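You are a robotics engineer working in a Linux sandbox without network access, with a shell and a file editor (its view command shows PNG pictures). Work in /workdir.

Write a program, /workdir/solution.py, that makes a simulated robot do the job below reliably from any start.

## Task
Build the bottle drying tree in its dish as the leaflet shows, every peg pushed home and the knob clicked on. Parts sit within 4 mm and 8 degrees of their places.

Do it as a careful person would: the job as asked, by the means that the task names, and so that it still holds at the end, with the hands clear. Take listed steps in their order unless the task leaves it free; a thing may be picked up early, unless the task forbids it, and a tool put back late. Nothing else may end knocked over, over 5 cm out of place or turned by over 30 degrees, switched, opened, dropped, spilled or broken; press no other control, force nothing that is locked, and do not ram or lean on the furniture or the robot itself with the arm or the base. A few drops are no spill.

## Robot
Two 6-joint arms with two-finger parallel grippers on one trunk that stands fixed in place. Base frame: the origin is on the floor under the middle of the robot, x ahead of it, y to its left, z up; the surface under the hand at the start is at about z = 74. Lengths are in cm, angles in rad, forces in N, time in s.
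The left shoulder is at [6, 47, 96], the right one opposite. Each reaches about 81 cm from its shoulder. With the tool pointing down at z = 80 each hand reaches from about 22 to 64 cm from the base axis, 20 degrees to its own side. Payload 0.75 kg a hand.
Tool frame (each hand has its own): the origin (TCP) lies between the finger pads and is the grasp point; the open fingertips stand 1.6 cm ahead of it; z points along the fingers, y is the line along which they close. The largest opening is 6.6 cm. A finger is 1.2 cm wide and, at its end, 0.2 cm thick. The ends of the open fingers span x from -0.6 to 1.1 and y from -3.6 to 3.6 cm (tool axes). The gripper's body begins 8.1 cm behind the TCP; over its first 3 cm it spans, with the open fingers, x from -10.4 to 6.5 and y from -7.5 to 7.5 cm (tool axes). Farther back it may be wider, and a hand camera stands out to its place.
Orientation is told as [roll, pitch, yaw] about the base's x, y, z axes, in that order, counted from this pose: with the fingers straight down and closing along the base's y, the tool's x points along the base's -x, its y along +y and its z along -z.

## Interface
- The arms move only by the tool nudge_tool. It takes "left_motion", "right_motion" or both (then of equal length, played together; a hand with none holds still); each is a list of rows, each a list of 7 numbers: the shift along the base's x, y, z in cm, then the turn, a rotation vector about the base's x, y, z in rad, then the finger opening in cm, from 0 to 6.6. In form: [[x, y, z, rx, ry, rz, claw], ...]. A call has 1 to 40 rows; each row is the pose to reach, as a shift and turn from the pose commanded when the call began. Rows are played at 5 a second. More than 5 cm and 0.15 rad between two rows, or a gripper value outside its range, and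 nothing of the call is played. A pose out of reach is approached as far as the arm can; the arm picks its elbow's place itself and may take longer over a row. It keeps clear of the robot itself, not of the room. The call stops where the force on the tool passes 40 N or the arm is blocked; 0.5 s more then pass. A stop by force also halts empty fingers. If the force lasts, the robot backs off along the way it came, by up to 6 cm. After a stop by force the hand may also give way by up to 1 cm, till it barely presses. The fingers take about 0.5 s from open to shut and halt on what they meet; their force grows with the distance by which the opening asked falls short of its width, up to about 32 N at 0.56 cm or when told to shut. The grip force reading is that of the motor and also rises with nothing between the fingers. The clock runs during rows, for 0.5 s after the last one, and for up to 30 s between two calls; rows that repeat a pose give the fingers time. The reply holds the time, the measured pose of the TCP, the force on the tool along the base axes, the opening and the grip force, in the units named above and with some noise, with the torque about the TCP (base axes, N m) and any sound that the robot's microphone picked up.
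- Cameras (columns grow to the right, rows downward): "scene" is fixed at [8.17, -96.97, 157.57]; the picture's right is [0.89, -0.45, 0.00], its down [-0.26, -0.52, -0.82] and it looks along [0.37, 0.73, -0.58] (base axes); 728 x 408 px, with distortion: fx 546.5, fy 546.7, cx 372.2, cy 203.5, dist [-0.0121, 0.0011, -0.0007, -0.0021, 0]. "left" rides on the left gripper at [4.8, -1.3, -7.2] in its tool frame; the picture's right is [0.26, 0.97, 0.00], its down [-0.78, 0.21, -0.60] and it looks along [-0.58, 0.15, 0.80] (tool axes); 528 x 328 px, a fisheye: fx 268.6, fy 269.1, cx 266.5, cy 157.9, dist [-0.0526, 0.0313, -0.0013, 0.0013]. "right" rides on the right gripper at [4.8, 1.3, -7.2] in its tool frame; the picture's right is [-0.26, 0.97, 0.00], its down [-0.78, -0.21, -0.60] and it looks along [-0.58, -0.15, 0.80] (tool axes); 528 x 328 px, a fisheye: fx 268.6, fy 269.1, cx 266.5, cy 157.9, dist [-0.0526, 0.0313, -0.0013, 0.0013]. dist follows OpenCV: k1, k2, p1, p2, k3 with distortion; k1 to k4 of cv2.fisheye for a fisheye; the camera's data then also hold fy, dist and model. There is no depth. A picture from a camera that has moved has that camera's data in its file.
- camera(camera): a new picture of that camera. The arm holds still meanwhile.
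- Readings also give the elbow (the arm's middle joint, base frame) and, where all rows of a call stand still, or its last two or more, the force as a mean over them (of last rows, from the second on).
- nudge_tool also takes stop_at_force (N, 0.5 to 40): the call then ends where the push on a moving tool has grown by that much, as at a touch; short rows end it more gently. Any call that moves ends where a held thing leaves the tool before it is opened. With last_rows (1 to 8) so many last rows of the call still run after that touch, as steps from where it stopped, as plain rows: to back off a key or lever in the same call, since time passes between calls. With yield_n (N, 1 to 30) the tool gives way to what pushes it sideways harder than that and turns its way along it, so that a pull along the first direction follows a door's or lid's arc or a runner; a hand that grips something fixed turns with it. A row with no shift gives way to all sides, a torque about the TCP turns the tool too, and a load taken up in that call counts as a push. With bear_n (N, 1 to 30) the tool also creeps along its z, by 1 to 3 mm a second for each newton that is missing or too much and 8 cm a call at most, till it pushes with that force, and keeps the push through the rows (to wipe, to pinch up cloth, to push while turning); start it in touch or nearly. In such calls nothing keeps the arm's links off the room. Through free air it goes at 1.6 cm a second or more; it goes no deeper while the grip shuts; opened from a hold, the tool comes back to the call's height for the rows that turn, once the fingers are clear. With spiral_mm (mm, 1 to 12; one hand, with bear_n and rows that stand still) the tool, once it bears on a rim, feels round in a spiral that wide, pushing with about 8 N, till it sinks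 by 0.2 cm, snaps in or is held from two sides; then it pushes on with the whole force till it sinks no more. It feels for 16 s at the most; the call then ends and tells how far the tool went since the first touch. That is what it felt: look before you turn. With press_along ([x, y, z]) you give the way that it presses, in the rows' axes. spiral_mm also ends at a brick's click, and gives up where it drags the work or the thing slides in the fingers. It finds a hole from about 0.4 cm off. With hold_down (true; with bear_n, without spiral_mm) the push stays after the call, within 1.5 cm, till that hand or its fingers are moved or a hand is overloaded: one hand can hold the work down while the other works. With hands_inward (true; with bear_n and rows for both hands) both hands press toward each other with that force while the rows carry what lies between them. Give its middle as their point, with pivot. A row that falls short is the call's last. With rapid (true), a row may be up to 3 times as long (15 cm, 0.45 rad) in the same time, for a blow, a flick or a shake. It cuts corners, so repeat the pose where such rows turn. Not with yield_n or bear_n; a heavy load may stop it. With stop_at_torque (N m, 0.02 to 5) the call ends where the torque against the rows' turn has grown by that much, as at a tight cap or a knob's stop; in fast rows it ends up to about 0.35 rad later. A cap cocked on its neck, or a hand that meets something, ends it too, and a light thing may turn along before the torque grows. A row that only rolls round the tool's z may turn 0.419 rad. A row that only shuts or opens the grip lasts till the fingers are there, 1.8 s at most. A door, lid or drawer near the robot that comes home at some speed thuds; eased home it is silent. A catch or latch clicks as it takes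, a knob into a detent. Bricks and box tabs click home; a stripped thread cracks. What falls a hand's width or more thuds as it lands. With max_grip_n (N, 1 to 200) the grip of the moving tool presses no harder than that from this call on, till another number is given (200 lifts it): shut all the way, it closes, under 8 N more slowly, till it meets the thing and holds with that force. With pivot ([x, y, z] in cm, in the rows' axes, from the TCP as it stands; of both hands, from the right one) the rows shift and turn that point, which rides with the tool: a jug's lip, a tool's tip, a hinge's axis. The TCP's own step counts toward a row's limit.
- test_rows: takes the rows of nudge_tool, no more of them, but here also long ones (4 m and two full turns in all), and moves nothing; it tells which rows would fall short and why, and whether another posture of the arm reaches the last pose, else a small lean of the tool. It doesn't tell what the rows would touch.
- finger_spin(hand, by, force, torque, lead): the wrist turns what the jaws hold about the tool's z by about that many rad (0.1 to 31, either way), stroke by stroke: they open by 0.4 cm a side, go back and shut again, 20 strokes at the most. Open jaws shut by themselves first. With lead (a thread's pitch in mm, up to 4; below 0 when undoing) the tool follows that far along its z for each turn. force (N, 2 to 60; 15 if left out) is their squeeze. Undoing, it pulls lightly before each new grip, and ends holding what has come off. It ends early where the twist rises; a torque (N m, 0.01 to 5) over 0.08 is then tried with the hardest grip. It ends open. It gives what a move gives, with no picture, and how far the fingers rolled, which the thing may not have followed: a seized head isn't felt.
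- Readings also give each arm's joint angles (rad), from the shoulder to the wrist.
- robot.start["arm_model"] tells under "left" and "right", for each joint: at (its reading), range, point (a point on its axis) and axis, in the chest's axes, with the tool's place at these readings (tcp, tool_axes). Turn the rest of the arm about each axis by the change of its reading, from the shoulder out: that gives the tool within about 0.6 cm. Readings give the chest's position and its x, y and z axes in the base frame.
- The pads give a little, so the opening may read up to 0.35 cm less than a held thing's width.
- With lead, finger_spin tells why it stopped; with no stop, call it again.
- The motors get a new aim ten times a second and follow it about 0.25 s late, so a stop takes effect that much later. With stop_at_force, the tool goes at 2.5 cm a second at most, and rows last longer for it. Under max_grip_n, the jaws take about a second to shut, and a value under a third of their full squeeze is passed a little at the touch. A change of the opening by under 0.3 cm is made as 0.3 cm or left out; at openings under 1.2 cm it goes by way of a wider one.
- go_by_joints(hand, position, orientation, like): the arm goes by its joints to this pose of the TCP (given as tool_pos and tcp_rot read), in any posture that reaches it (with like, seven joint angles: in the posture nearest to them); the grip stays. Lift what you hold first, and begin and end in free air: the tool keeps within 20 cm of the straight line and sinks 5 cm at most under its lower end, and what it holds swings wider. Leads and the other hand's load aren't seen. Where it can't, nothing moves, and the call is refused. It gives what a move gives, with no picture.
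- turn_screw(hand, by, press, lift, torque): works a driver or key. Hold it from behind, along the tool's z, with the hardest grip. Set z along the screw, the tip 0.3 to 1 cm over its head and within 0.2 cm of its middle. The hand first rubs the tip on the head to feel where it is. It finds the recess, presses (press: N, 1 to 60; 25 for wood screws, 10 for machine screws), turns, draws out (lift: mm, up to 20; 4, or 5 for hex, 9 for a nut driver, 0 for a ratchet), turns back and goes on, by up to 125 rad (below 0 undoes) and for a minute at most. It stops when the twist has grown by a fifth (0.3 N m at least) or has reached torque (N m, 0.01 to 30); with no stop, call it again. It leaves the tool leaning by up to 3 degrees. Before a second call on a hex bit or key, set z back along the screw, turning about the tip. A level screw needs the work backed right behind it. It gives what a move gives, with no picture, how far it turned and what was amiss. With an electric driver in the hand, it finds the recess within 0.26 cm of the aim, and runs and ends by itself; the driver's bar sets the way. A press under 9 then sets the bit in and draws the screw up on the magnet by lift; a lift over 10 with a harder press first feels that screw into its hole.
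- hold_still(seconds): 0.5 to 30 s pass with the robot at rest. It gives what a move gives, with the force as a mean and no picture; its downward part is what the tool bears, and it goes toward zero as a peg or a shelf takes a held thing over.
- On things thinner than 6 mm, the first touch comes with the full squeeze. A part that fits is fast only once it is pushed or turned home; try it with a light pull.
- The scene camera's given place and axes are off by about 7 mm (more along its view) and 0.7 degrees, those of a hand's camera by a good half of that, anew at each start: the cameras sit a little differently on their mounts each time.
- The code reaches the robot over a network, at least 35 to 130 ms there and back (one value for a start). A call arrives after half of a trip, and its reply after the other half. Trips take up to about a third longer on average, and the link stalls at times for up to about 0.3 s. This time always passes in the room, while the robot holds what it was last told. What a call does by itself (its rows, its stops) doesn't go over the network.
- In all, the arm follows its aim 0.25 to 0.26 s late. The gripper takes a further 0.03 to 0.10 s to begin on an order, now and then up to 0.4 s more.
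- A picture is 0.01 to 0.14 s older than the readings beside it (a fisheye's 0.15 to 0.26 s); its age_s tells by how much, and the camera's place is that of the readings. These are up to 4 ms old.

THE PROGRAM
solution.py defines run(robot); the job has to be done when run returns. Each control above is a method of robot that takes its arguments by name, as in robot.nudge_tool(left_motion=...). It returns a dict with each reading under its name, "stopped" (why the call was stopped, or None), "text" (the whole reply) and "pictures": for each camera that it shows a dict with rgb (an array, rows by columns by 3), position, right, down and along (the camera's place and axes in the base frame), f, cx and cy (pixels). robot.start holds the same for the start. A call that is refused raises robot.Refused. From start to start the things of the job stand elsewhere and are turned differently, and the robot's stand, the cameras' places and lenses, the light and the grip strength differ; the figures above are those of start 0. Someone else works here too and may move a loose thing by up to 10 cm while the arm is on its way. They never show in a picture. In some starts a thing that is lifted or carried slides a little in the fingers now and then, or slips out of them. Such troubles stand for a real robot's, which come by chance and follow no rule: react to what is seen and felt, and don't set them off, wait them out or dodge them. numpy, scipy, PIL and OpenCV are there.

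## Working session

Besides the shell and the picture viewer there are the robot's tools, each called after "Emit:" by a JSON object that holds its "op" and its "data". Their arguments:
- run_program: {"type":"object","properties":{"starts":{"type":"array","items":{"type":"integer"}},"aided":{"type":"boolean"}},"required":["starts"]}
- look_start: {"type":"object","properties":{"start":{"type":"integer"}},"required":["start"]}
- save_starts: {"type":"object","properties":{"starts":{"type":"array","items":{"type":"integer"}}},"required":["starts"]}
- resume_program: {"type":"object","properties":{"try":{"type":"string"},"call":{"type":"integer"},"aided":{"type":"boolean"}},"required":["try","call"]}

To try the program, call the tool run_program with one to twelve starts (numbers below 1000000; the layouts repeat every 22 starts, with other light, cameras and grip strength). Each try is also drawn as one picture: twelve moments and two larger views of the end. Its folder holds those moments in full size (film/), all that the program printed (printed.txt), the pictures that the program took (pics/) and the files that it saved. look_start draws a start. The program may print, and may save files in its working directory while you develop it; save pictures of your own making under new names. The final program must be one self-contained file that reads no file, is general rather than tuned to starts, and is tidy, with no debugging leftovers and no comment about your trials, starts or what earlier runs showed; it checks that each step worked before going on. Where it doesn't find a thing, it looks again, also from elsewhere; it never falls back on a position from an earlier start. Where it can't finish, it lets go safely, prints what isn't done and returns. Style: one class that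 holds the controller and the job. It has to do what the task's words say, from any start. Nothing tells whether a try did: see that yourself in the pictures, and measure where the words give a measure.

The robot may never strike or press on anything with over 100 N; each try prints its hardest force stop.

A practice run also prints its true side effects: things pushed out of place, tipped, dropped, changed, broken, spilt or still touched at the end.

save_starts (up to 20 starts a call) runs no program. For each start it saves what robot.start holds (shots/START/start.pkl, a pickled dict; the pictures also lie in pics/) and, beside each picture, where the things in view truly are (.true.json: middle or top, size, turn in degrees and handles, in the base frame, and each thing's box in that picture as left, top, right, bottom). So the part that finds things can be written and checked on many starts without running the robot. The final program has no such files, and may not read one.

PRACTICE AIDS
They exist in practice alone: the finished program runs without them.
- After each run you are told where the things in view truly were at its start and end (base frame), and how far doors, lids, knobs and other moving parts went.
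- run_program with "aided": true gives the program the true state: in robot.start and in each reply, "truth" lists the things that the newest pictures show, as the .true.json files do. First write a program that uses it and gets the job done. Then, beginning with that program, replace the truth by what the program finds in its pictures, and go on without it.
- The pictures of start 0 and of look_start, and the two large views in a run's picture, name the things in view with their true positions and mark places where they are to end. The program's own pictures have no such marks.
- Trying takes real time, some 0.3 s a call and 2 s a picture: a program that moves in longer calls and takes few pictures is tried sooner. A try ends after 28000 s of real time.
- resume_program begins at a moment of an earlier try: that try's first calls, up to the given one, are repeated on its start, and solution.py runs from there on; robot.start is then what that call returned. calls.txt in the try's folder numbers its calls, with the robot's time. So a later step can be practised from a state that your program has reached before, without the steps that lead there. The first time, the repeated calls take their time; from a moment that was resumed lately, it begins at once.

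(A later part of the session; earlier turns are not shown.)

Emit:
{"op": "run_program", "data": {"starts": [32,33,34,35,36,37,38,39,40,41,42,43]}}

```text
start 32: the program ran to its end; ended at 3722 s after 1795 calls; force stops 0; side effects: none; picture: runs/039_start32/film.png
truly, at the start (base frame, cm): bottle tree dish middle [47.9, -3.5, 77.1], turned -89.0 degrees; bottle tree hub middle [51.6, 17.2, 78.5], turned -84.0 degrees; bottle peg middle [36.6, 24.9, 79.1], turned -89.0 degrees; bottle peg middle [45.1, 25.0, 79.1], turned -89.0 degrees; bottle peg middle [53.6, 25.1, 79.1], turned -89.0 degrees; bottle peg middle [36.6, 30.9, 79.1], turned -89.0 degrees; bottle tree hub middle [31.2, -5.1, 78.5], turned -65.0 degrees; bottle peg middle [45.1, 31.0, 79.1], turned -89.0 degrees; bottle peg middle [53.6, 31.1, 79.1], turned -89.0 degrees; bottle peg middle [37.2, -32.1, 79.1], turned -89.0 degrees; bottle peg middle [45.7, -32.0, 79.1], turned -89.0 degrees; bottle tree hub middle [31.0, 8.0, 78.5], turned 169.0 degrees; bottle peg middle [54.2, -31.9, 79.1], turned -89.0 degrees; bottle peg middle [37.2, -38.1, 79.1], turned -89.0 degrees; bottle peg middle [45.7, -38.0, 79.1], turned -89.0 degrees; bottle peg middle [54.2, -37.9, 79.1], turned -89.0 degrees
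truly, at the end (base frame, cm): bottle tree dish middle [47.9, -3.5, 77.1], turned -89.0 degrees; bottle tree hub middle [47.9, -3.5, 81.1], turned -179.0 degrees; bottle peg middle [36.6, 24.9, 79.1], turned -89.0 degrees; bottle peg middle [45.1, 25.0, 79.1], turned -89.0 degrees; bottle peg middle [53.6, 25.1, 79.1], turned -89.0 degrees; bottle peg middle [36.6, 30.9, 79.1], turned -89.0 degrees; bottle tree hub middle [31.2, -5.2, 78.5], turned -65.0 degrees; bottle peg middle [45.1, 31.0, 79.1], turned -89.0 degrees; bottle peg middle [53.6, 31.1, 79.1], turned -89.0 degrees; bottle peg middle [28.6, -0.3, 75.2], turned 100.0 degrees; bottle peg middle [40.3, 11.3, 75.8], turned -27.0 degrees; bottle tree hub middle [31.0, 8.0, 78.5], turned 169.0 degrees; bottle peg middle [36.0, 15.2, 75.8], turned -53.0 degrees; bottle peg middle [37.2, -38.1, 79.1], turned -89.0 degrees; bottle peg middle [38.0, 6.6, 79.1], turned -157.0 degrees; bottle peg middle [44.9, 5.7, 75.8], turned 137.0 degrees
Setback: the fingers did not get the peg
Setback: the fingers did not get the peg
Setback: the peg is not where it was
Setback: an arm was stopped on its way
Setback: the peg is not where it was
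Setback: the place is taken
Setback: the peg is not where it was
Setback: the peg is not where it was
Setback: the fingers did not get the peg
Setback: the fingers did not get the peg
Setback: the fingers did not get the peg
Setback: the peg is not where it was
Setback: a peg is not to be found
Setback: the fingers did not get the peg
Setback: the peg is not where it was
Setback: a peg is not to be found
Setback: a peg is not to be found
Setback: a peg is not to be found
Setback: a peg is not to be found
Not in place: 2 x hub, 12 x peg, 1 x cup, 1 x knob.

start 33: the program ran to its end; ended at 1362 s after 836 calls; force stops 0; side effects: none; picture: runs/039_start33/film.png
truly, at the start (base frame, cm): bottle tree dish middle [57.0, -1.0, 77.1], turned -90.0 degrees; bottle tree hub middle [61.3, 17.8, 78.5], turned 47.0 degrees; bottle peg middle [46.0, 27.5, 79.1], turned -90.0 degrees; bottle peg middle [54.5, 27.5, 79.1], turned -90.0 degrees; bottle peg middle [63.0, 27.5, 79.1], turned -90.0 degrees; bottle peg middle [46.0, 33.5, 79.1], turned -90.0 degrees; bottle tree hub middle [61.5, -18.5, 78.5], turned -90.0 degrees; bottle peg middle [54.5, 33.5, 79.1], turned -90.0 degrees; bottle peg middle [63.0, 33.5, 79.1], turned -90.0 degrees; bottle peg middle [46.0, -29.5, 79.1], turned -90.0 degrees; bottle peg middle [54.5, -29.5, 79.1], turned -90.0 degrees; bottle tree hub middle [49.9, 19.7, 78.5], turned 79.0 degrees; bottle peg middle [63.0, -29.5, 79.1], turned -90.0 degrees; bottle peg middle [46.0, -35.5, 79.1], turned -90.0 degrees; bottle peg middle [54.5, -35.5, 79.1], turned -90.0 degrees; bottle peg middle [63.0, -35.5, 79.1], turned -90.0 degrees
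truly, at the end (base frame, cm): bottle tree dish middle [53.3, -2.2, 77.1], turned -94.0 degrees; bottle tree hub middle [53.3, -2.2, 81.1], turned -3.0 degrees; bottle peg middle [48.6, -1.9, 82.6], turned -161.0 degrees; bottle peg middle [56.7, 1.0, 88.0], turned 166.0 degrees; bottle peg middle [48.6, -2.1, 93.4], turned -79.0 degrees; bottle peg middle [50.1, 1.2, 88.0], turned -121.0 degrees; bottle tree hub middle [53.3, -2.2, 86.5], turned -47.0 degrees; bottle peg middle [53.5, 2.5, 82.6], turned -94.0 degrees; bottle peg middle [53.4, 2.5, 93.4], turned -168.0 degrees; bottle peg middle [57.9, -2.4, 82.6], turned 103.0 degrees; bottle peg middle [49.9, -5.3, 88.0], turned 148.0 degrees; bottle tree hub middle [53.3, -2.2, 91.9], turned -1.0 degrees; bottle peg middle [57.9, -2.3, 93.4], turned 55.0 degrees; bottle peg middle [56.4, -5.6, 88.0], turned 42.0 degrees; bottle peg middle [53.0, -6.8, 82.6], turned -70.0 degrees; bottle peg middle [53.2, -6.8, 93.4], turned -16.0 degrees
Setback: the peg is not where it was
Setback: the peg is not where it was
Setback: the peg is not where it was
Setback: the peg is not where it was
Setback: the peg is not where it was
Setback: the peg is not where it was
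Setback: the peg is not where it was
Setback: the peg is not where it was
Setback: the peg is not where it was
Setback: the peg is not where it was
Setback: the peg is not where it was
Setback: the peg is not where it was
Setback: the peg is not where it was
Setback: the peg is not where it was
The drying tree is built.

start 34: the program ran to its end; ended at 1157 s after 620 calls; force stops 0; side effects: none; picture: runs/039_start34/film.png
truly, at the start (base frame, cm): bottle tree dish middle [42.0, 1.0, 77.1], turned -89.0 degrees; bottle tree hub middle [45.9, 20.3, 78.5], turned 11.0 degrees; bottle peg middle [30.7, 29.4, 79.1], turned -89.0 degrees; bottle peg middle [39.2, 29.5, 79.1], turned -89.0 degrees; bottle peg middle [47.7, 29.5, 79.1], turned -89.0 degrees; bottle peg middle [30.7, 35.4, 79.1], turned -89.0 degrees; bottle tree hub middle [25.4, -16.0, 78.5], turned -43.0 degrees; bottle peg middle [39.2, 35.5, 79.1], turned -89.0 degrees; bottle peg middle [47.7, 35.5, 79.1], turned -89.0 degrees; bottle peg middle [31.2, -27.6, 79.1], turned -89.0 degrees; bottle peg middle [39.7, -27.5, 79.1], turned -89.0 degrees; bottle tree hub middle [25.7, -4.4, 78.5], turned 79.0 degrees; bottle peg middle [48.2, -27.5, 79.1], turned -89.0 degrees; bottle peg middle [31.3, -33.6, 79.1], turned -89.0 degrees; bottle peg middle [39.8, -33.5, 79.1], turned -89.0 degrees; bottle peg middle [48.3, -33.5, 79.1], turned -89.0 degrees
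truly, at the end (base frame, cm): bottle tree dish middle [42.1, 1.4, 77.1], turned -87.0 degrees; bottle tree hub middle [42.1, 1.4, 91.9], turned 98.0 degrees; bottle peg middle [41.4, 6.1, 93.3], turned 149.0 degrees; bottle peg middle [45.0, 5.0, 88.0], turned 76.0 degrees; bottle peg middle [46.7, 1.8, 82.6], turned 95.0 degrees; bottle peg middle [37.5, 0.8, 93.4], turned 128.0 degrees; bottle tree hub middle [42.1, 1.4, 81.1], turned 4.0 degrees; bottle peg middle [38.5, 4.3, 88.0], turned -125.0 degrees; bottle peg middle [41.7, 6.0, 82.6], turned 148.0 degrees; bottle peg middle [45.7, -1.5, 88.0], turned 15.0 degrees; bottle peg middle [39.2, -2.2, 88.0], turned -74.0 degrees; bottle tree hub middle [42.1, 1.4, 86.5], turned 51.0 degrees; bottle peg middle [42.5, -3.2, 82.6], turned -32.0 degrees; bottle peg middle [42.7, -3.1, 93.4], turned 12.0 degrees; bottle peg middle [46.7, 2.0, 93.4], turned 6.0 degrees; bottle peg middle [37.5, 1.1, 82.6], turned -72.0 degrees
Setback: an arm was stopped on its way
The drying tree is built.

start 35: the program ran to its end; ended at 1130 s after 613 calls; force stops 0; side effects: none; picture: runs/039_start35/film.png
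truly, at the start (base frame, cm): bottle tree dish middle [37.0, -1.0, 77.1], turned -90.0 degrees; bottle tree hub middle [39.6, 15.2, 78.5], turned -114.0 degrees; bottle peg middle [26.0, 27.5, 79.1], turned -90.0 degrees; bottle peg middle [34.5, 27.5, 79.1], turned -90.0 degrees; bottle peg middle [43.0, 27.5, 79.1], turned -90.0 degrees; bottle peg middle [26.0, 33.5, 79.1], turned -90.0 degrees; bottle tree hub middle [41.5, -18.5, 78.5], turned -90.0 degrees; bottle peg middle [34.5, 33.5, 79.1], turned -90.0 degrees; bottle peg middle [43.0, 33.5, 79.1], turned -90.0 degrees; bottle peg middle [26.0, -29.5, 79.1], turned -90.0 degrees; bottle peg middle [34.5, -29.5, 79.1], turned -90.0 degrees; bottle tree hub middle [23.4, 18.9, 78.5], turned 15.0 degrees; bottle peg middle [43.0, -29.5, 79.1], turned -90.0 degrees; bottle peg middle [26.0, -35.5, 79.1], turned -90.0 degrees; bottle peg middle [34.5, -35.5, 79.1], turned -90.0 degrees; bottle peg middle [43.0, -35.5, 79.1], turned -90.0 degrees
truly, at the end (base frame, cm): bottle tree dish middle [36.5, -1.5, 77.1], turned -85.0 degrees; bottle tree hub middle [36.5, -1.5, 86.5], turned 48.0 degrees; bottle peg middle [41.1, -1.2, 82.6], turned 92.0 degrees; bottle peg middle [41.1, -1.4, 93.4], turned 24.0 degrees; bottle peg middle [39.6, 1.9, 88.0], turned 117.0 degrees; bottle tree hub middle [36.4, -1.6, 91.9], turned 93.0 degrees; bottle peg middle [36.2, 3.1, 82.6], turned 147.0 degrees; bottle peg middle [36.2, 3.1, 93.4], turned 136.0 degrees; bottle peg middle [31.8, -1.8, 93.4], turned -124.0 degrees; bottle peg middle [31.8, -1.8, 82.6], turned -122.0 degrees; bottle tree hub middle [36.5, -1.5, 81.1], turned -86.0 degrees; bottle peg middle [36.6, -6.2, 93.4], turned -8.0 degrees; bottle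 peg middle [33.3, -5.0, 88.0], turned -43.0 degrees; bottle peg middle [33.0, 1.6, 88.0], turned 137.0 degrees; teal stopper cup middle [36.4, -1.6, 96.2], turned -132.0 degrees; carrying knob middle [36.4, -1.6, 99.0], turned 123.0 degrees
Setback: a part slipped out of the fingers
The drying tree is built.

start 36: the program ran to its end; ended at 1108 s after 621 calls; force stops 0; side effects: none; picture: runs/039_start36/film.png
truly, at the start (base frame, cm): bottle tree dish middle [41.6, -4.1, 77.1], turned -90.0 degrees; bottle tree hub middle [46.3, 13.4, 78.5], turned -90.0 degrees; bottle peg middle [30.8, 24.5, 79.1], turned -90.0 degrees; bottle peg middle [39.3, 24.4, 79.1], turned -90.0 degrees; bottle peg middle [47.8, 24.3, 79.1], turned -90.0 degrees; bottle peg middle [30.9, 30.5, 79.1], turned -90.0 degrees; bottle tree hub middle [46.0, -21.6, 78.5], turned -90.0 degrees; bottle peg middle [39.4, 30.4, 79.1], turned -90.0 degrees; bottle peg middle [47.9, 30.3, 79.1], turned -90.0 degrees; bottle peg middle [30.4, -32.5, 79.1], turned -90.0 degrees; bottle peg middle [38.9, -32.6, 79.1], turned -90.0 degrees; bottle tree hub middle [35.6, 15.0, 78.5], turned -170.0 degrees; bottle peg middle [47.4, -32.7, 79.1], turned -90.0 degrees; bottle peg middle [30.4, -38.5, 79.1], turned -90.0 degrees; bottle peg middle [38.9, -38.6, 79.1], turned -90.0 degrees; bottle peg middle [47.4, -38.7, 79.1], turned -90.0 degrees
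truly, at the end (base frame, cm): bottle tree dish middle [41.6, -4.5, 77.1], turned -94.0 degrees; bottle tree hub middle [41.6, -4.5, 81.1], turned 177.0 degrees; bottle peg middle [45.0, -1.3, 88.0], turned 12.0 degrees; bottle peg middle [41.6, 0.1, 93.4], turned 163.0 degrees; bottle peg middle [38.4, -1.1, 88.0], turned -136.0 degrees; bottle peg middle [37.0, -4.5, 93.4], turned -78.0 degrees; bottle tree hub middle [41.6, -4.5, 91.9], turned -90.0 degrees; bottle peg middle [41.9, 0.1, 82.6], turned 140.0 degrees; bottle peg middle [46.3, -4.8, 82.6], turned 50.0 degrees; bottle peg middle [41.6, -9.2, 93.4], turned -35.0 degrees; bottle peg middle [38.3, -7.7, 88.0], turned -84.0 degrees; bottle tree hub middle [41.6, -4.5, 86.5], turned -136.0 degrees; bottle peg middle [41.4, -9.1, 82.6], turned -40.0 degrees; bottle peg middle [46.3, -4.5, 93.4], turned 108.0 degrees; bottle peg middle [44.9, -7.8, 88.0], turned 45.0 degrees; bottle peg middle [37.0, -4.2, 82.6], turned -90.0 degrees
Setback: a part slipped out of the fingers
Setback: the hub is not where it was
The drying tree is built.

start 37: the program ran to its end; ended at 1141 s after 615 calls; force stops 0; side effects: none; picture: runs/039_start37/film.png
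truly, at the start (base frame, cm): bottle tree dish middle [50.6, -1.0, 77.1], turned -97.0 degrees; bottle tree hub middle [61.6, 15.8, 78.5], turned -93.0 degrees; bottle peg middle [46.1, 28.3, 79.1], turned -90.0 degrees; bottle peg middle [54.6, 28.3, 79.1], turned -90.0 degrees; bottle peg middle [63.1, 28.4, 79.1], turned -90.0 degrees; bottle peg middle [46.1, 34.3, 79.1], turned -90.0 degrees; bottle tree hub middle [61.9, -17.6, 78.5], turned -90.0 degrees; bottle peg middle [54.6, 34.3, 79.1], turned -90.0 degrees; bottle peg middle [63.1, 34.4, 79.1], turned -90.0 degrees; bottle peg middle [46.4, -28.7, 79.1], turned -90.0 degrees; bottle peg middle [54.9, -28.7, 79.1], turned -90.0 degrees; bottle tree hub middle [45.8, 16.2, 78.5], turned -89.0 degrees; bottle peg middle [63.4, -28.6, 79.1], turned -90.0 degrees; bottle peg middle [46.5, -34.7, 79.1], turned -90.0 degrees; bottle peg middle [55.0, -34.7, 79.1], turned -90.0 degrees; bottle peg middle [63.5, -34.6, 79.1], turned -90.0 degrees
truly, at the end (base frame, cm): bottle tree dish middle [47.3, -4.0, 77.1], turned -93.0 degrees; bottle tree hub middle [47.2, -4.0, 81.1], turned 175.0 degrees; bottle peg middle [47.6, 0.7, 82.6], turned 106.0 degrees; bottle peg middle [50.8, -1.0, 88.0], turned -65.0 degrees; bottle peg middle [51.8, -4.5, 93.4], turned 97.0 degrees; bottle peg middle [44.3, -0.4, 88.0], turned -141.0 degrees; bottle tree hub middle [47.2, -4.0, 91.9], turned -96.0 degrees; bottle peg middle [42.6, -3.6, 82.6], turned -133.0 degrees; bottle peg middle [47.7, 0.6, 93.4], turned -93.0 degrees; bottle peg middle [51.9, -4.4, 82.6], turned 49.0 degrees; bottle peg middle [43.6, -6.9, 88.0], turned 146.0 degrees; bottle tree hub middle [47.2, -4.0, 86.5], turned -141.0 degrees;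 bottle peg middle [42.6, -3.5, 93.4], turned -109.0 degrees; bottle peg middle [50.2, -7.6, 88.0], turned 41.0 degrees; bottle peg middle [46.8, -8.6, 82.6], turned 108.0 degrees; bottle peg middle [46.7, -8.6, 93.4], turned -125.0 degrees
Setback: the hub is not where it was
The drying tree is built.

start 38: the program ran to its end; ended at 1236 s after 695 calls; force stops 0; side effects: none; picture: runs/039_start38/film.png
truly, at the start (base frame, cm): bottle tree dish middle [51.9, -11.1, 77.1], turned -90.0 degrees; bottle tree hub middle [56.3, 6.4, 78.5], turned -90.0 degrees; bottle peg middle [40.7, 17.3, 79.1], turned -90.0 degrees; bottle peg middle [49.2, 17.4, 79.1], turned -90.0 degrees; bottle peg middle [57.7, 17.5, 79.1], turned -90.0 degrees; bottle peg middle [40.7, 23.3, 79.1], turned -90.0 degrees; bottle tree hub middle [56.7, -32.4, 78.5], turned 106.0 degrees; bottle peg middle [49.2, 23.4, 79.1], turned -90.0 degrees; bottle peg middle [57.7, 23.5, 79.1], turned -90.0 degrees; bottle peg middle [41.2, -39.7, 79.1], turned -90.0 degrees; bottle peg middle [49.7, -39.6, 79.1], turned -90.0 degrees; bottle tree hub middle [46.5, 4.7, 78.5], turned 11.0 degrees; bottle peg middle [58.2, -39.5, 79.1], turned -90.0 degrees; bottle peg middle [41.2, -45.7, 79.1], turned -90.0 degrees; bottle peg middle [58.2, -45.5, 79.1], turned -90.0 degrees; teal stopper cup middle [32.6, -13.5, 76.9], turned 6.0 degrees
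truly, at the end (base frame, cm): bottle tree dish middle [49.5, -9.1, 77.1], turned -93.0 degrees; bottle tree hub middle [49.5, -9.1, 91.9], turned -1.0 degrees; bottle peg middle [44.9, -8.9, 82.6], turned -161.0 degrees; bottle peg middle [46.3, -5.7, 88.0], turned -93.0 degrees; bottle peg middle [49.6, -4.4, 93.4], turned -148.0 degrees; bottle peg middle [46.2, -12.3, 88.0], turned -48.0 degrees; bottle tree hub middle [49.5, -9.1, 86.5], turned 134.0 degrees; bottle peg middle [49.8, -4.4, 82.6], turned -63.0 degrees; bottle peg middle [44.9, -9.0, 93.4], turned 59.0 degrees; bottle peg middle [54.2, -9.3, 82.6], turned 51.0 degrees; bottle peg middle [49.3, -13.7, 82.6], turned -40.0 degrees; bottle tree hub middle [49.5, -9.1, 81.1], turned -3.0 degrees; bottle peg middle [49.4, -13.7, 93.4], turned -144.0 degrees; bottle peg middle [52.9, -5.9, 88.0], turned 133.0 degrees; bottle peg middle [54.1, -9.2, 93.4], turned -128.0 degrees; teal stopper cup middle [49.5, -9.1, 96.2], turned -136.0 degrees
Setback: the hub is not where it was
The drying tree is built.

start 39: the program ran to its end; ended at 1167 s after 617 calls; force stops 0; side effects: none; picture: runs/039_start39/film.png
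truly, at the start (base frame, cm): bottle tree dish middle [47.0, -11.0, 77.1], turned -90.0 degrees; bottle tree hub middle [44.5, 9.8, 78.5], turned 36.0 degrees; bottle peg middle [36.0, 17.5, 79.1], turned -90.0 degrees; bottle peg middle [44.5, 17.5, 79.1], turned -90.0 degrees; bottle peg middle [53.0, 17.5, 79.1], turned -90.0 degrees; bottle peg middle [36.0, 23.5, 79.1], turned -90.0 degrees; bottle tree hub middle [51.5, -28.5, 78.5], turned -90.0 degrees; bottle peg middle [44.5, 23.5, 79.1], turned -90.0 degrees; bottle peg middle [53.0, 23.5, 79.1], turned -90.0 degrees; bottle peg middle [36.0, -39.5, 79.1], turned -90.0 degrees; bottle peg middle [44.5, -39.5, 79.1], turned -90.0 degrees; bottle tree hub middle [30.6, 3.3, 78.5], turned 48.0 degrees; bottle peg middle [53.0, -39.5, 79.1], turned -90.0 degrees; bottle peg middle [36.0, -45.5, 79.1], turned -90.0 degrees; bottle peg middle [44.5, -45.5, 79.1], turned -90.0 degrees; bottle peg middle [53.0, -45.5, 79.1], turned -90.0 degrees
truly, at the end (base frame, cm): bottle tree dish middle [45.3, -8.4, 77.1], turned -88.0 degrees; bottle tree hub middle [45.2, -8.4, 81.1], turned 1.0 degrees; bottle peg middle [48.5, -5.2, 88.0], turned 67.0 degrees; bottle peg middle [40.6, -8.5, 82.6], turned -89.0 degrees; bottle peg middle [49.9, -8.5, 93.4], turned 100.0 degrees; bottle peg middle [45.4, -3.8, 93.4], turned 180.0 degrees; bottle tree hub middle [45.2, -8.4, 91.9], turned 178.0 degrees; bottle peg middle [45.2, -3.8, 82.6], turned 139.0 degrees; bottle peg middle [42.0, -5.1, 88.0], turned 15.0 degrees; bottle peg middle [45.1, -13.0, 93.4], turned -164.0 degrees; bottle tree hub middle [45.2, -8.4, 86.5], turned 44.0 degrees; bottle peg middle [40.6, -8.3, 93.4], turned -70.0 degrees; bottle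 peg middle [48.5, -11.8, 88.0], turned -27.0 degrees; bottle peg middle [49.9, -8.4, 82.6], turned 92.0 degrees; bottle peg middle [41.9, -11.7, 88.0], turned -112.0 degrees; teal stopper cup middle [45.2, -8.4, 96.2], turned -137.0 degrees
The drying tree is built.

start 40: the program ran to its end; ended at 1252 s after 698 calls; force stops 0; side effects: none; picture: runs/039_start40/film.png
truly, at the start (base frame, cm): bottle tree dish middle [51.9, -10.1, 77.1], turned -91.0 degrees; bottle tree hub middle [51.0, 7.7, 78.5], turned 83.0 degrees; bottle peg middle [41.3, 18.6, 79.1], turned -91.0 degrees; bottle peg middle [49.8, 18.4, 79.1], turned -91.0 degrees; bottle peg middle [58.3, 18.3, 79.1], turned -91.0 degrees; bottle peg middle [41.4, 24.6, 79.1], turned -91.0 degrees; bottle tree hub middle [56.1, -27.7, 78.5], turned -91.0 degrees; bottle peg middle [49.9, 24.4, 79.1], turned -91.0 degrees; bottle peg middle [58.4, 24.3, 79.1], turned -91.0 degrees; bottle peg middle [40.4, -38.4, 79.1], turned -91.0 degrees; bottle peg middle [48.9, -38.6, 79.1], turned -91.0 degrees; bottle tree hub middle [37.9, 10.1, 78.5], turned 45.0 degrees; bottle peg middle [57.4, -38.7, 79.1], turned -91.0 degrees; bottle peg middle [40.4, -44.4, 79.1], turned -91.0 degrees; bottle peg middle [48.9, -44.6, 79.1], turned -91.0 degrees; bottle peg middle [57.4, -44.7, 79.1], turned -91.0 degrees
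truly, at the end (base frame, cm): bottle tree dish middle [49.2, -8.3, 77.1], turned -95.0 degrees; bottle tree hub middle [49.2, -8.3, 81.1], turned -4.0 degrees; bottle peg middle [44.6, -8.0, 82.6], turned -161.0 degrees; bottle peg middle [52.6, -5.2, 88.0], turned -48.0 degrees; bottle peg middle [44.5, -8.1, 93.4], turned -113.0 degrees; bottle peg middle [46.1, -4.9, 88.0], turned -138.0 degrees; bottle tree hub middle [49.2, -8.3, 91.9], turned -92.0 degrees; bottle peg middle [49.5, -3.7, 82.6], turned -65.0 degrees; bottle peg middle [49.3, -3.7, 93.4], turned -146.0 degrees; bottle peg middle [45.8, -11.4, 88.0], turned -48.0 degrees; bottle peg middle [48.9, -12.9, 82.6], turned -41.0 degrees; bottle tree hub middle [49.2, -8.3, 86.5], turned 42.0 degrees; bottle peg middle [53.8, -8.5, 93.4], turned 28.0 degrees; bottle peg middle [52.3, -11.7, 88.0], turned -23.0 degrees; bottle peg middle [53.8, -8.6, 82.6], turned 86.0 degrees; bottle peg middle [49.0, -12.9, 93.4], turned 141.0 degrees
The drying tree is built.

start 41: the program ran to its end; ended at 901 s after 508 calls; force stops 0; side effects: none; picture: runs/039_start41/film.png
truly, at the start (base frame, cm): bottle tree dish middle [47.3, 2.6, 77.1], turned 10.0 degrees; bottle tree hub middle [60.5, 22.0, 78.5], turned 141.0 degrees; bottle peg middle [46.0, 32.5, 79.1], turned -90.0 degrees; bottle peg middle [54.5, 32.5, 79.1], turned -90.0 degrees; bottle peg middle [63.0, 32.5, 79.1], turned -90.0 degrees; bottle peg middle [46.0, 38.5, 79.1], turned -90.0 degrees; bottle tree hub middle [61.4, -15.9, 78.5], turned -76.0 degrees; bottle peg middle [54.5, 38.5, 79.1], turned -90.0 degrees; bottle peg middle [63.0, 38.5, 79.1], turned -90.0 degrees; bottle peg middle [46.0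, -24.5, 79.1], turned -90.0 degrees; bottle peg middle [54.5, -24.5, 79.1], turned -90.0 degrees; bottle tree hub middle [44.6, 19.7, 78.5], turned 161.0 degrees; bottle peg middle [63.0, -24.5, 79.1], turned -90.0 degrees; bottle peg middle [46.0, -30.5, 79.1], turned -90.0 degrees; bottle peg middle [54.5, -30.5, 79.1], turned -90.0 degrees; bottle peg middle [63.0, -30.5, 79.1], turned -90.0 degrees
truly, at the end (base frame, cm): bottle tree dish middle [44.9, 2.4, 77.1], turned -34.0 degrees; bottle tree hub middle [60.4, 12.0, 78.0], turned 96.0 degrees; bottle peg middle [47.5, 6.3, 82.6], turned 78.0 degrees; bottle peg middle [44.1, 7.0, 88.0], turned 78.0 degrees; bottle peg middle [63.0, 32.5, 79.1], turned -90.0 degrees; bottle peg middle [49.5, 3.4, 88.0], turned 102.0 degrees; bottle tree hub middle [44.9, 2.5, 81.1], turned -124.0 degrees; bottle peg middle [48.8, -0.2, 82.6], turned 20.0 degrees; bottle peg middle [63.0, 38.5, 79.1], turned -90.0 degrees; bottle peg middle [42.4, -1.4, 82.6], turned -70.0 degrees; bottle peg middle [45.9, -2.1, 88.0], turned -4.0 degrees; bottle tree hub middle [45.0, 2.5, 86.5], turned 12.0 degrees; bottle peg middle [63.0, -24.5, 79.1], turned -90.0 degrees; bottle peg middle [41.1, 5.0, 82.6], turned -123.0 degrees; bottle peg middle [40.4, 1.5, 88.0], turned 35.0 degrees; bottle peg middle [63.0, -30.5, 79.1], turned -90.0 degrees
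Setback: a part slipped out of the fingers
Setback: no hub can be brought to its seat
Setback: no hub can be brought to its seat
Setback: no hub can be brought to its seat
Setback: no hub can be brought to its seat
Setback: no hub can be brought to its seat
Setback: no hub can be brought to its seat
Setback: no hub can be brought to its seat
Setback: no hub can be brought to its seat
Setback: no hub can be brought to its seat
Setback: no hub can be brought to its seat
Setback: no hub can be brought to its seat
Setback: no hub can be brought to its seat
Setback: no hub can be brought to its seat
Setback: no hub can be brought to its seat
Setback: no hub can be brought to its seat
Setback: no hub can be brought to its seat
Setback: no hub can be brought to its seat
Setback: no hub can be brought to its seat
Setback: no hub can be brought to its seat
Setback: no hub can be brought to its seat
Setback: no hub can be brought to its seat
Setback: no hub can be brought to its seat
Setback: no hub can be brought to its seat
Setback: no hub can be brought to its seat
Setback: no hub can be brought to its seat
Setback: no hub can be brought to its seat
Not in place: 1 x hub, 4 x peg, 1 x cup, 1 x knob.

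start 42: the program ran to its end; ended at 1182 s after 637 calls; force stops 0; side effects: none; picture: runs/039_start42/film.png
truly, at the start (base frame, cm): bottle tree dish middle [53.3, 3.8, 77.1], turned -161.0 degrees; bottle tree hub middle [60.1, 23.6, 78.5], turned 45.0 degrees; bottle peg middle [46.0, 32.5, 79.1], turned -90.0 degrees; bottle peg middle [54.5, 32.5, 79.1], turned -90.0 degrees; bottle peg middle [63.0, 32.5, 79.1], turned -90.0 degrees; bottle peg middle [46.0, 38.5, 79.1], turned -90.0 degrees; bottle tree hub middle [61.5, -13.5, 78.5], turned -90.0 degrees; bottle peg middle [54.5, 38.5, 79.1], turned -90.0 degrees; bottle peg middle [63.0, 38.5, 79.1], turned -90.0 degrees; bottle peg middle [46.0, -24.5, 79.1], turned -90.0 degrees; bottle peg middle [54.5, -24.5, 79.1], turned -90.0 degrees; bottle tree hub middle [43.9, 21.9, 78.5], turned -84.0 degrees; bottle peg middle [63.0, -24.5, 79.1], turned -90.0 degrees; bottle peg middle [46.0, -30.5, 79.1], turned -90.0 degrees; bottle peg middle [54.5, -30.5, 79.1], turned -90.0 degrees; bottle peg middle [63.0, -30.5, 79.1], turned -90.0 degrees
truly, at the end (base frame, cm): bottle tree dish middle [50.8, 6.5, 77.1], turned -155.0 degrees; bottle tree hub middle [50.8, 6.5, 86.5], turned -22.0 degrees; bottle peg middle [52.6, 10.8, 88.0], turned 157.0 degrees; bottle peg middle [46.5, 8.3, 88.0], turned 53.0 degrees; bottle peg middle [55.1, 8.2, 93.4], turned -130.0 degrees; bottle peg middle [55.0, 8.5, 82.6], turned 78.0 degrees; bottle tree hub middle [50.8, 6.5, 81.1], turned -65.0 degrees; bottle peg middle [49.1, 10.9, 93.4], turned -146.0 degrees; bottle peg middle [52.8, 2.3, 82.6], turned 28.0 degrees; bottle peg middle [55.1, 4.7, 88.0], turned -179.0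 degrees; bottle tree hub middle [50.8, 6.5, 91.9], turned -69.0 degrees; bottle peg middle [46.5, 4.8, 93.3], turned -10.0 degrees; bottle peg middle [49.1, 2.2, 88.0], turned -22.0 degrees; bottle peg middle [46.6, 4.5, 82.6], turned -172.0 degrees; bottle peg middle [52.5, 2.2, 93.4], turned 6.0 degrees; teal stopper cup middle [50.8, 6.6, 96.2], turned -24.0 degrees
The drying tree is built.

start 43: the program ran to its end; ended at 1163 s after 778 calls; force stops 0; side effects: none; picture: runs/039_start43/film.png
truly, at the start (base frame, cm): bottle tree dish middle [45.0, 5.0, 77.1], turned 100.0 degrees; bottle tree hub middle [39.5, 27.5, 78.5], turned 19.0 degrees; bottle peg middle [31.6, 35.0, 79.1], turned -90.0 degrees; bottle peg middle [40.1, 35.0, 79.1], turned -90.0 degrees; bottle peg middle [48.6, 35.0, 79.1], turned -90.0 degrees; bottle peg middle [31.6, 41.0, 79.1], turned -90.0 degrees; bottle tree hub middle [45.7, -13.6, 78.5], turned 93.0 degrees; bottle peg middle [40.1, 41.0, 79.1], turned -90.0 degrees; bottle peg middle [48.6, 41.0, 79.1], turned -90.0 degrees; bottle peg middle [31.4, -22.0, 79.1], turned -90.0 degrees; bottle peg middle [39.9, -22.0, 79.1], turned -90.0 degrees; bottle tree hub middle [25.7, 19.0, 78.5], turned -170.0 degrees; bottle peg middle [48.4, -22.0, 79.1], turned -90.0 degrees; bottle peg middle [31.4, -28.0, 79.1], turned -90.0 degrees; bottle peg middle [39.9, -28.0, 79.1], turned -90.0 degrees; bottle peg middle [48.4, -28.0, 79.1], turned -90.0 degrees
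truly, at the end (base frame, cm): bottle tree dish middle [45.1, 5.8, 77.1], turned 14.0 degrees; bottle tree hub middle [45.1, 5.8, 86.5], turned 146.0 degrees; bottle peg middle [31.6, 35.0, 79.1], turned -90.0 degrees; bottle peg middle [49.7, 6.9, 82.6], turned 33.0 degrees; bottle peg middle [47.7, 9.6, 88.0], turned 145.0 degrees; bottle peg middle [49.6, 6.7, 93.4], turned -81.0 degrees; bottle tree hub middle [45.1, 5.8, 81.1], turned 103.0 degrees; bottle peg middle [46.2, 1.3, 82.6], turned 13.0 degrees; bottle peg middle [49.0, 3.2, 88.0], turned 19.0 degrees; bottle peg middle [42.5, 1.9, 88.0], turned -71.0 degrees; bottle peg middle [44.1, 10.3, 82.6], turned 157.0 degrees; bottle tree hub middle [45.1, 5.8, 91.9], turned 11.0 degrees; bottle peg middle [40.6, 4.7, 82.6], turned -114.0 degrees; bottle peg middle [31.4, -28.0, 79.1], turned -90.0 degrees; bottle peg middle [40.5, 4.9, 93.4], turned -79.0 degrees; bottle peg middle [41.3, 8.4, 88.0], turned -123.0 degrees
Setback: the peg is not where it was
Setback: the peg is not where it was
Setback: the peg is not where it was
Setback: the peg is not where it was
Setback: the peg is not where it was
Setback: the peg is not where it was
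Setback: the peg is not where it was
Setback: the peg is not where it was
Setback: the peg is not where it was
Setback: the peg is not where it was
Setback: the peg is not where it was
Setback: the peg is not where it was
Setback: the peg is not where it was
Setback: the peg is not where it was
Setback: the peg is not where it was
Setback: the peg is not where it was
Setback: the peg is not where it was
Setback: the peg is not where it was
Setback: the peg is not where it was
Setback: the peg is not where it was
Setback: the peg is not where it was
Setback: the peg is not where it was
Setback: the peg is not where it was
Setback: the peg is not where it was
Setback: the peg is not where it was
Not in place: 2 x peg, 1 x cup, 1 x knob.
```

```bash
cd /workdir; cp -r src old/src_039; wc -l src/*; ls runs/039_start43 runs/039_start43/pics | head -30
```

```text
   376 src/00_head.py
   236 src/10_arms.py
   165 src/15_room.py
   418 src/20_eyes.py
   231 src/25_survey.py
   356 src/30_hands.py
   174 src/35_plans.py
   160 src/40_job.py
   158 src/dev.py
     6 src/zz_run.py
  2280 total
runs/039_start43:
calls.txt
film
film.png
pics
printed.txt
solution.py

runs/039_start43/pics:
000_left.json
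000_left.png
000_right.json
000_right.png
000_scene.json
000_scene.png
006_left.json
006_left.png
009_left.json
009_left.png
011_left.json
011_left.png
014_left.json
014_left.png
018_right.json
018_right.png
020_right.json
020_right.png
023_right.json
023_right.png
025_right.json
```

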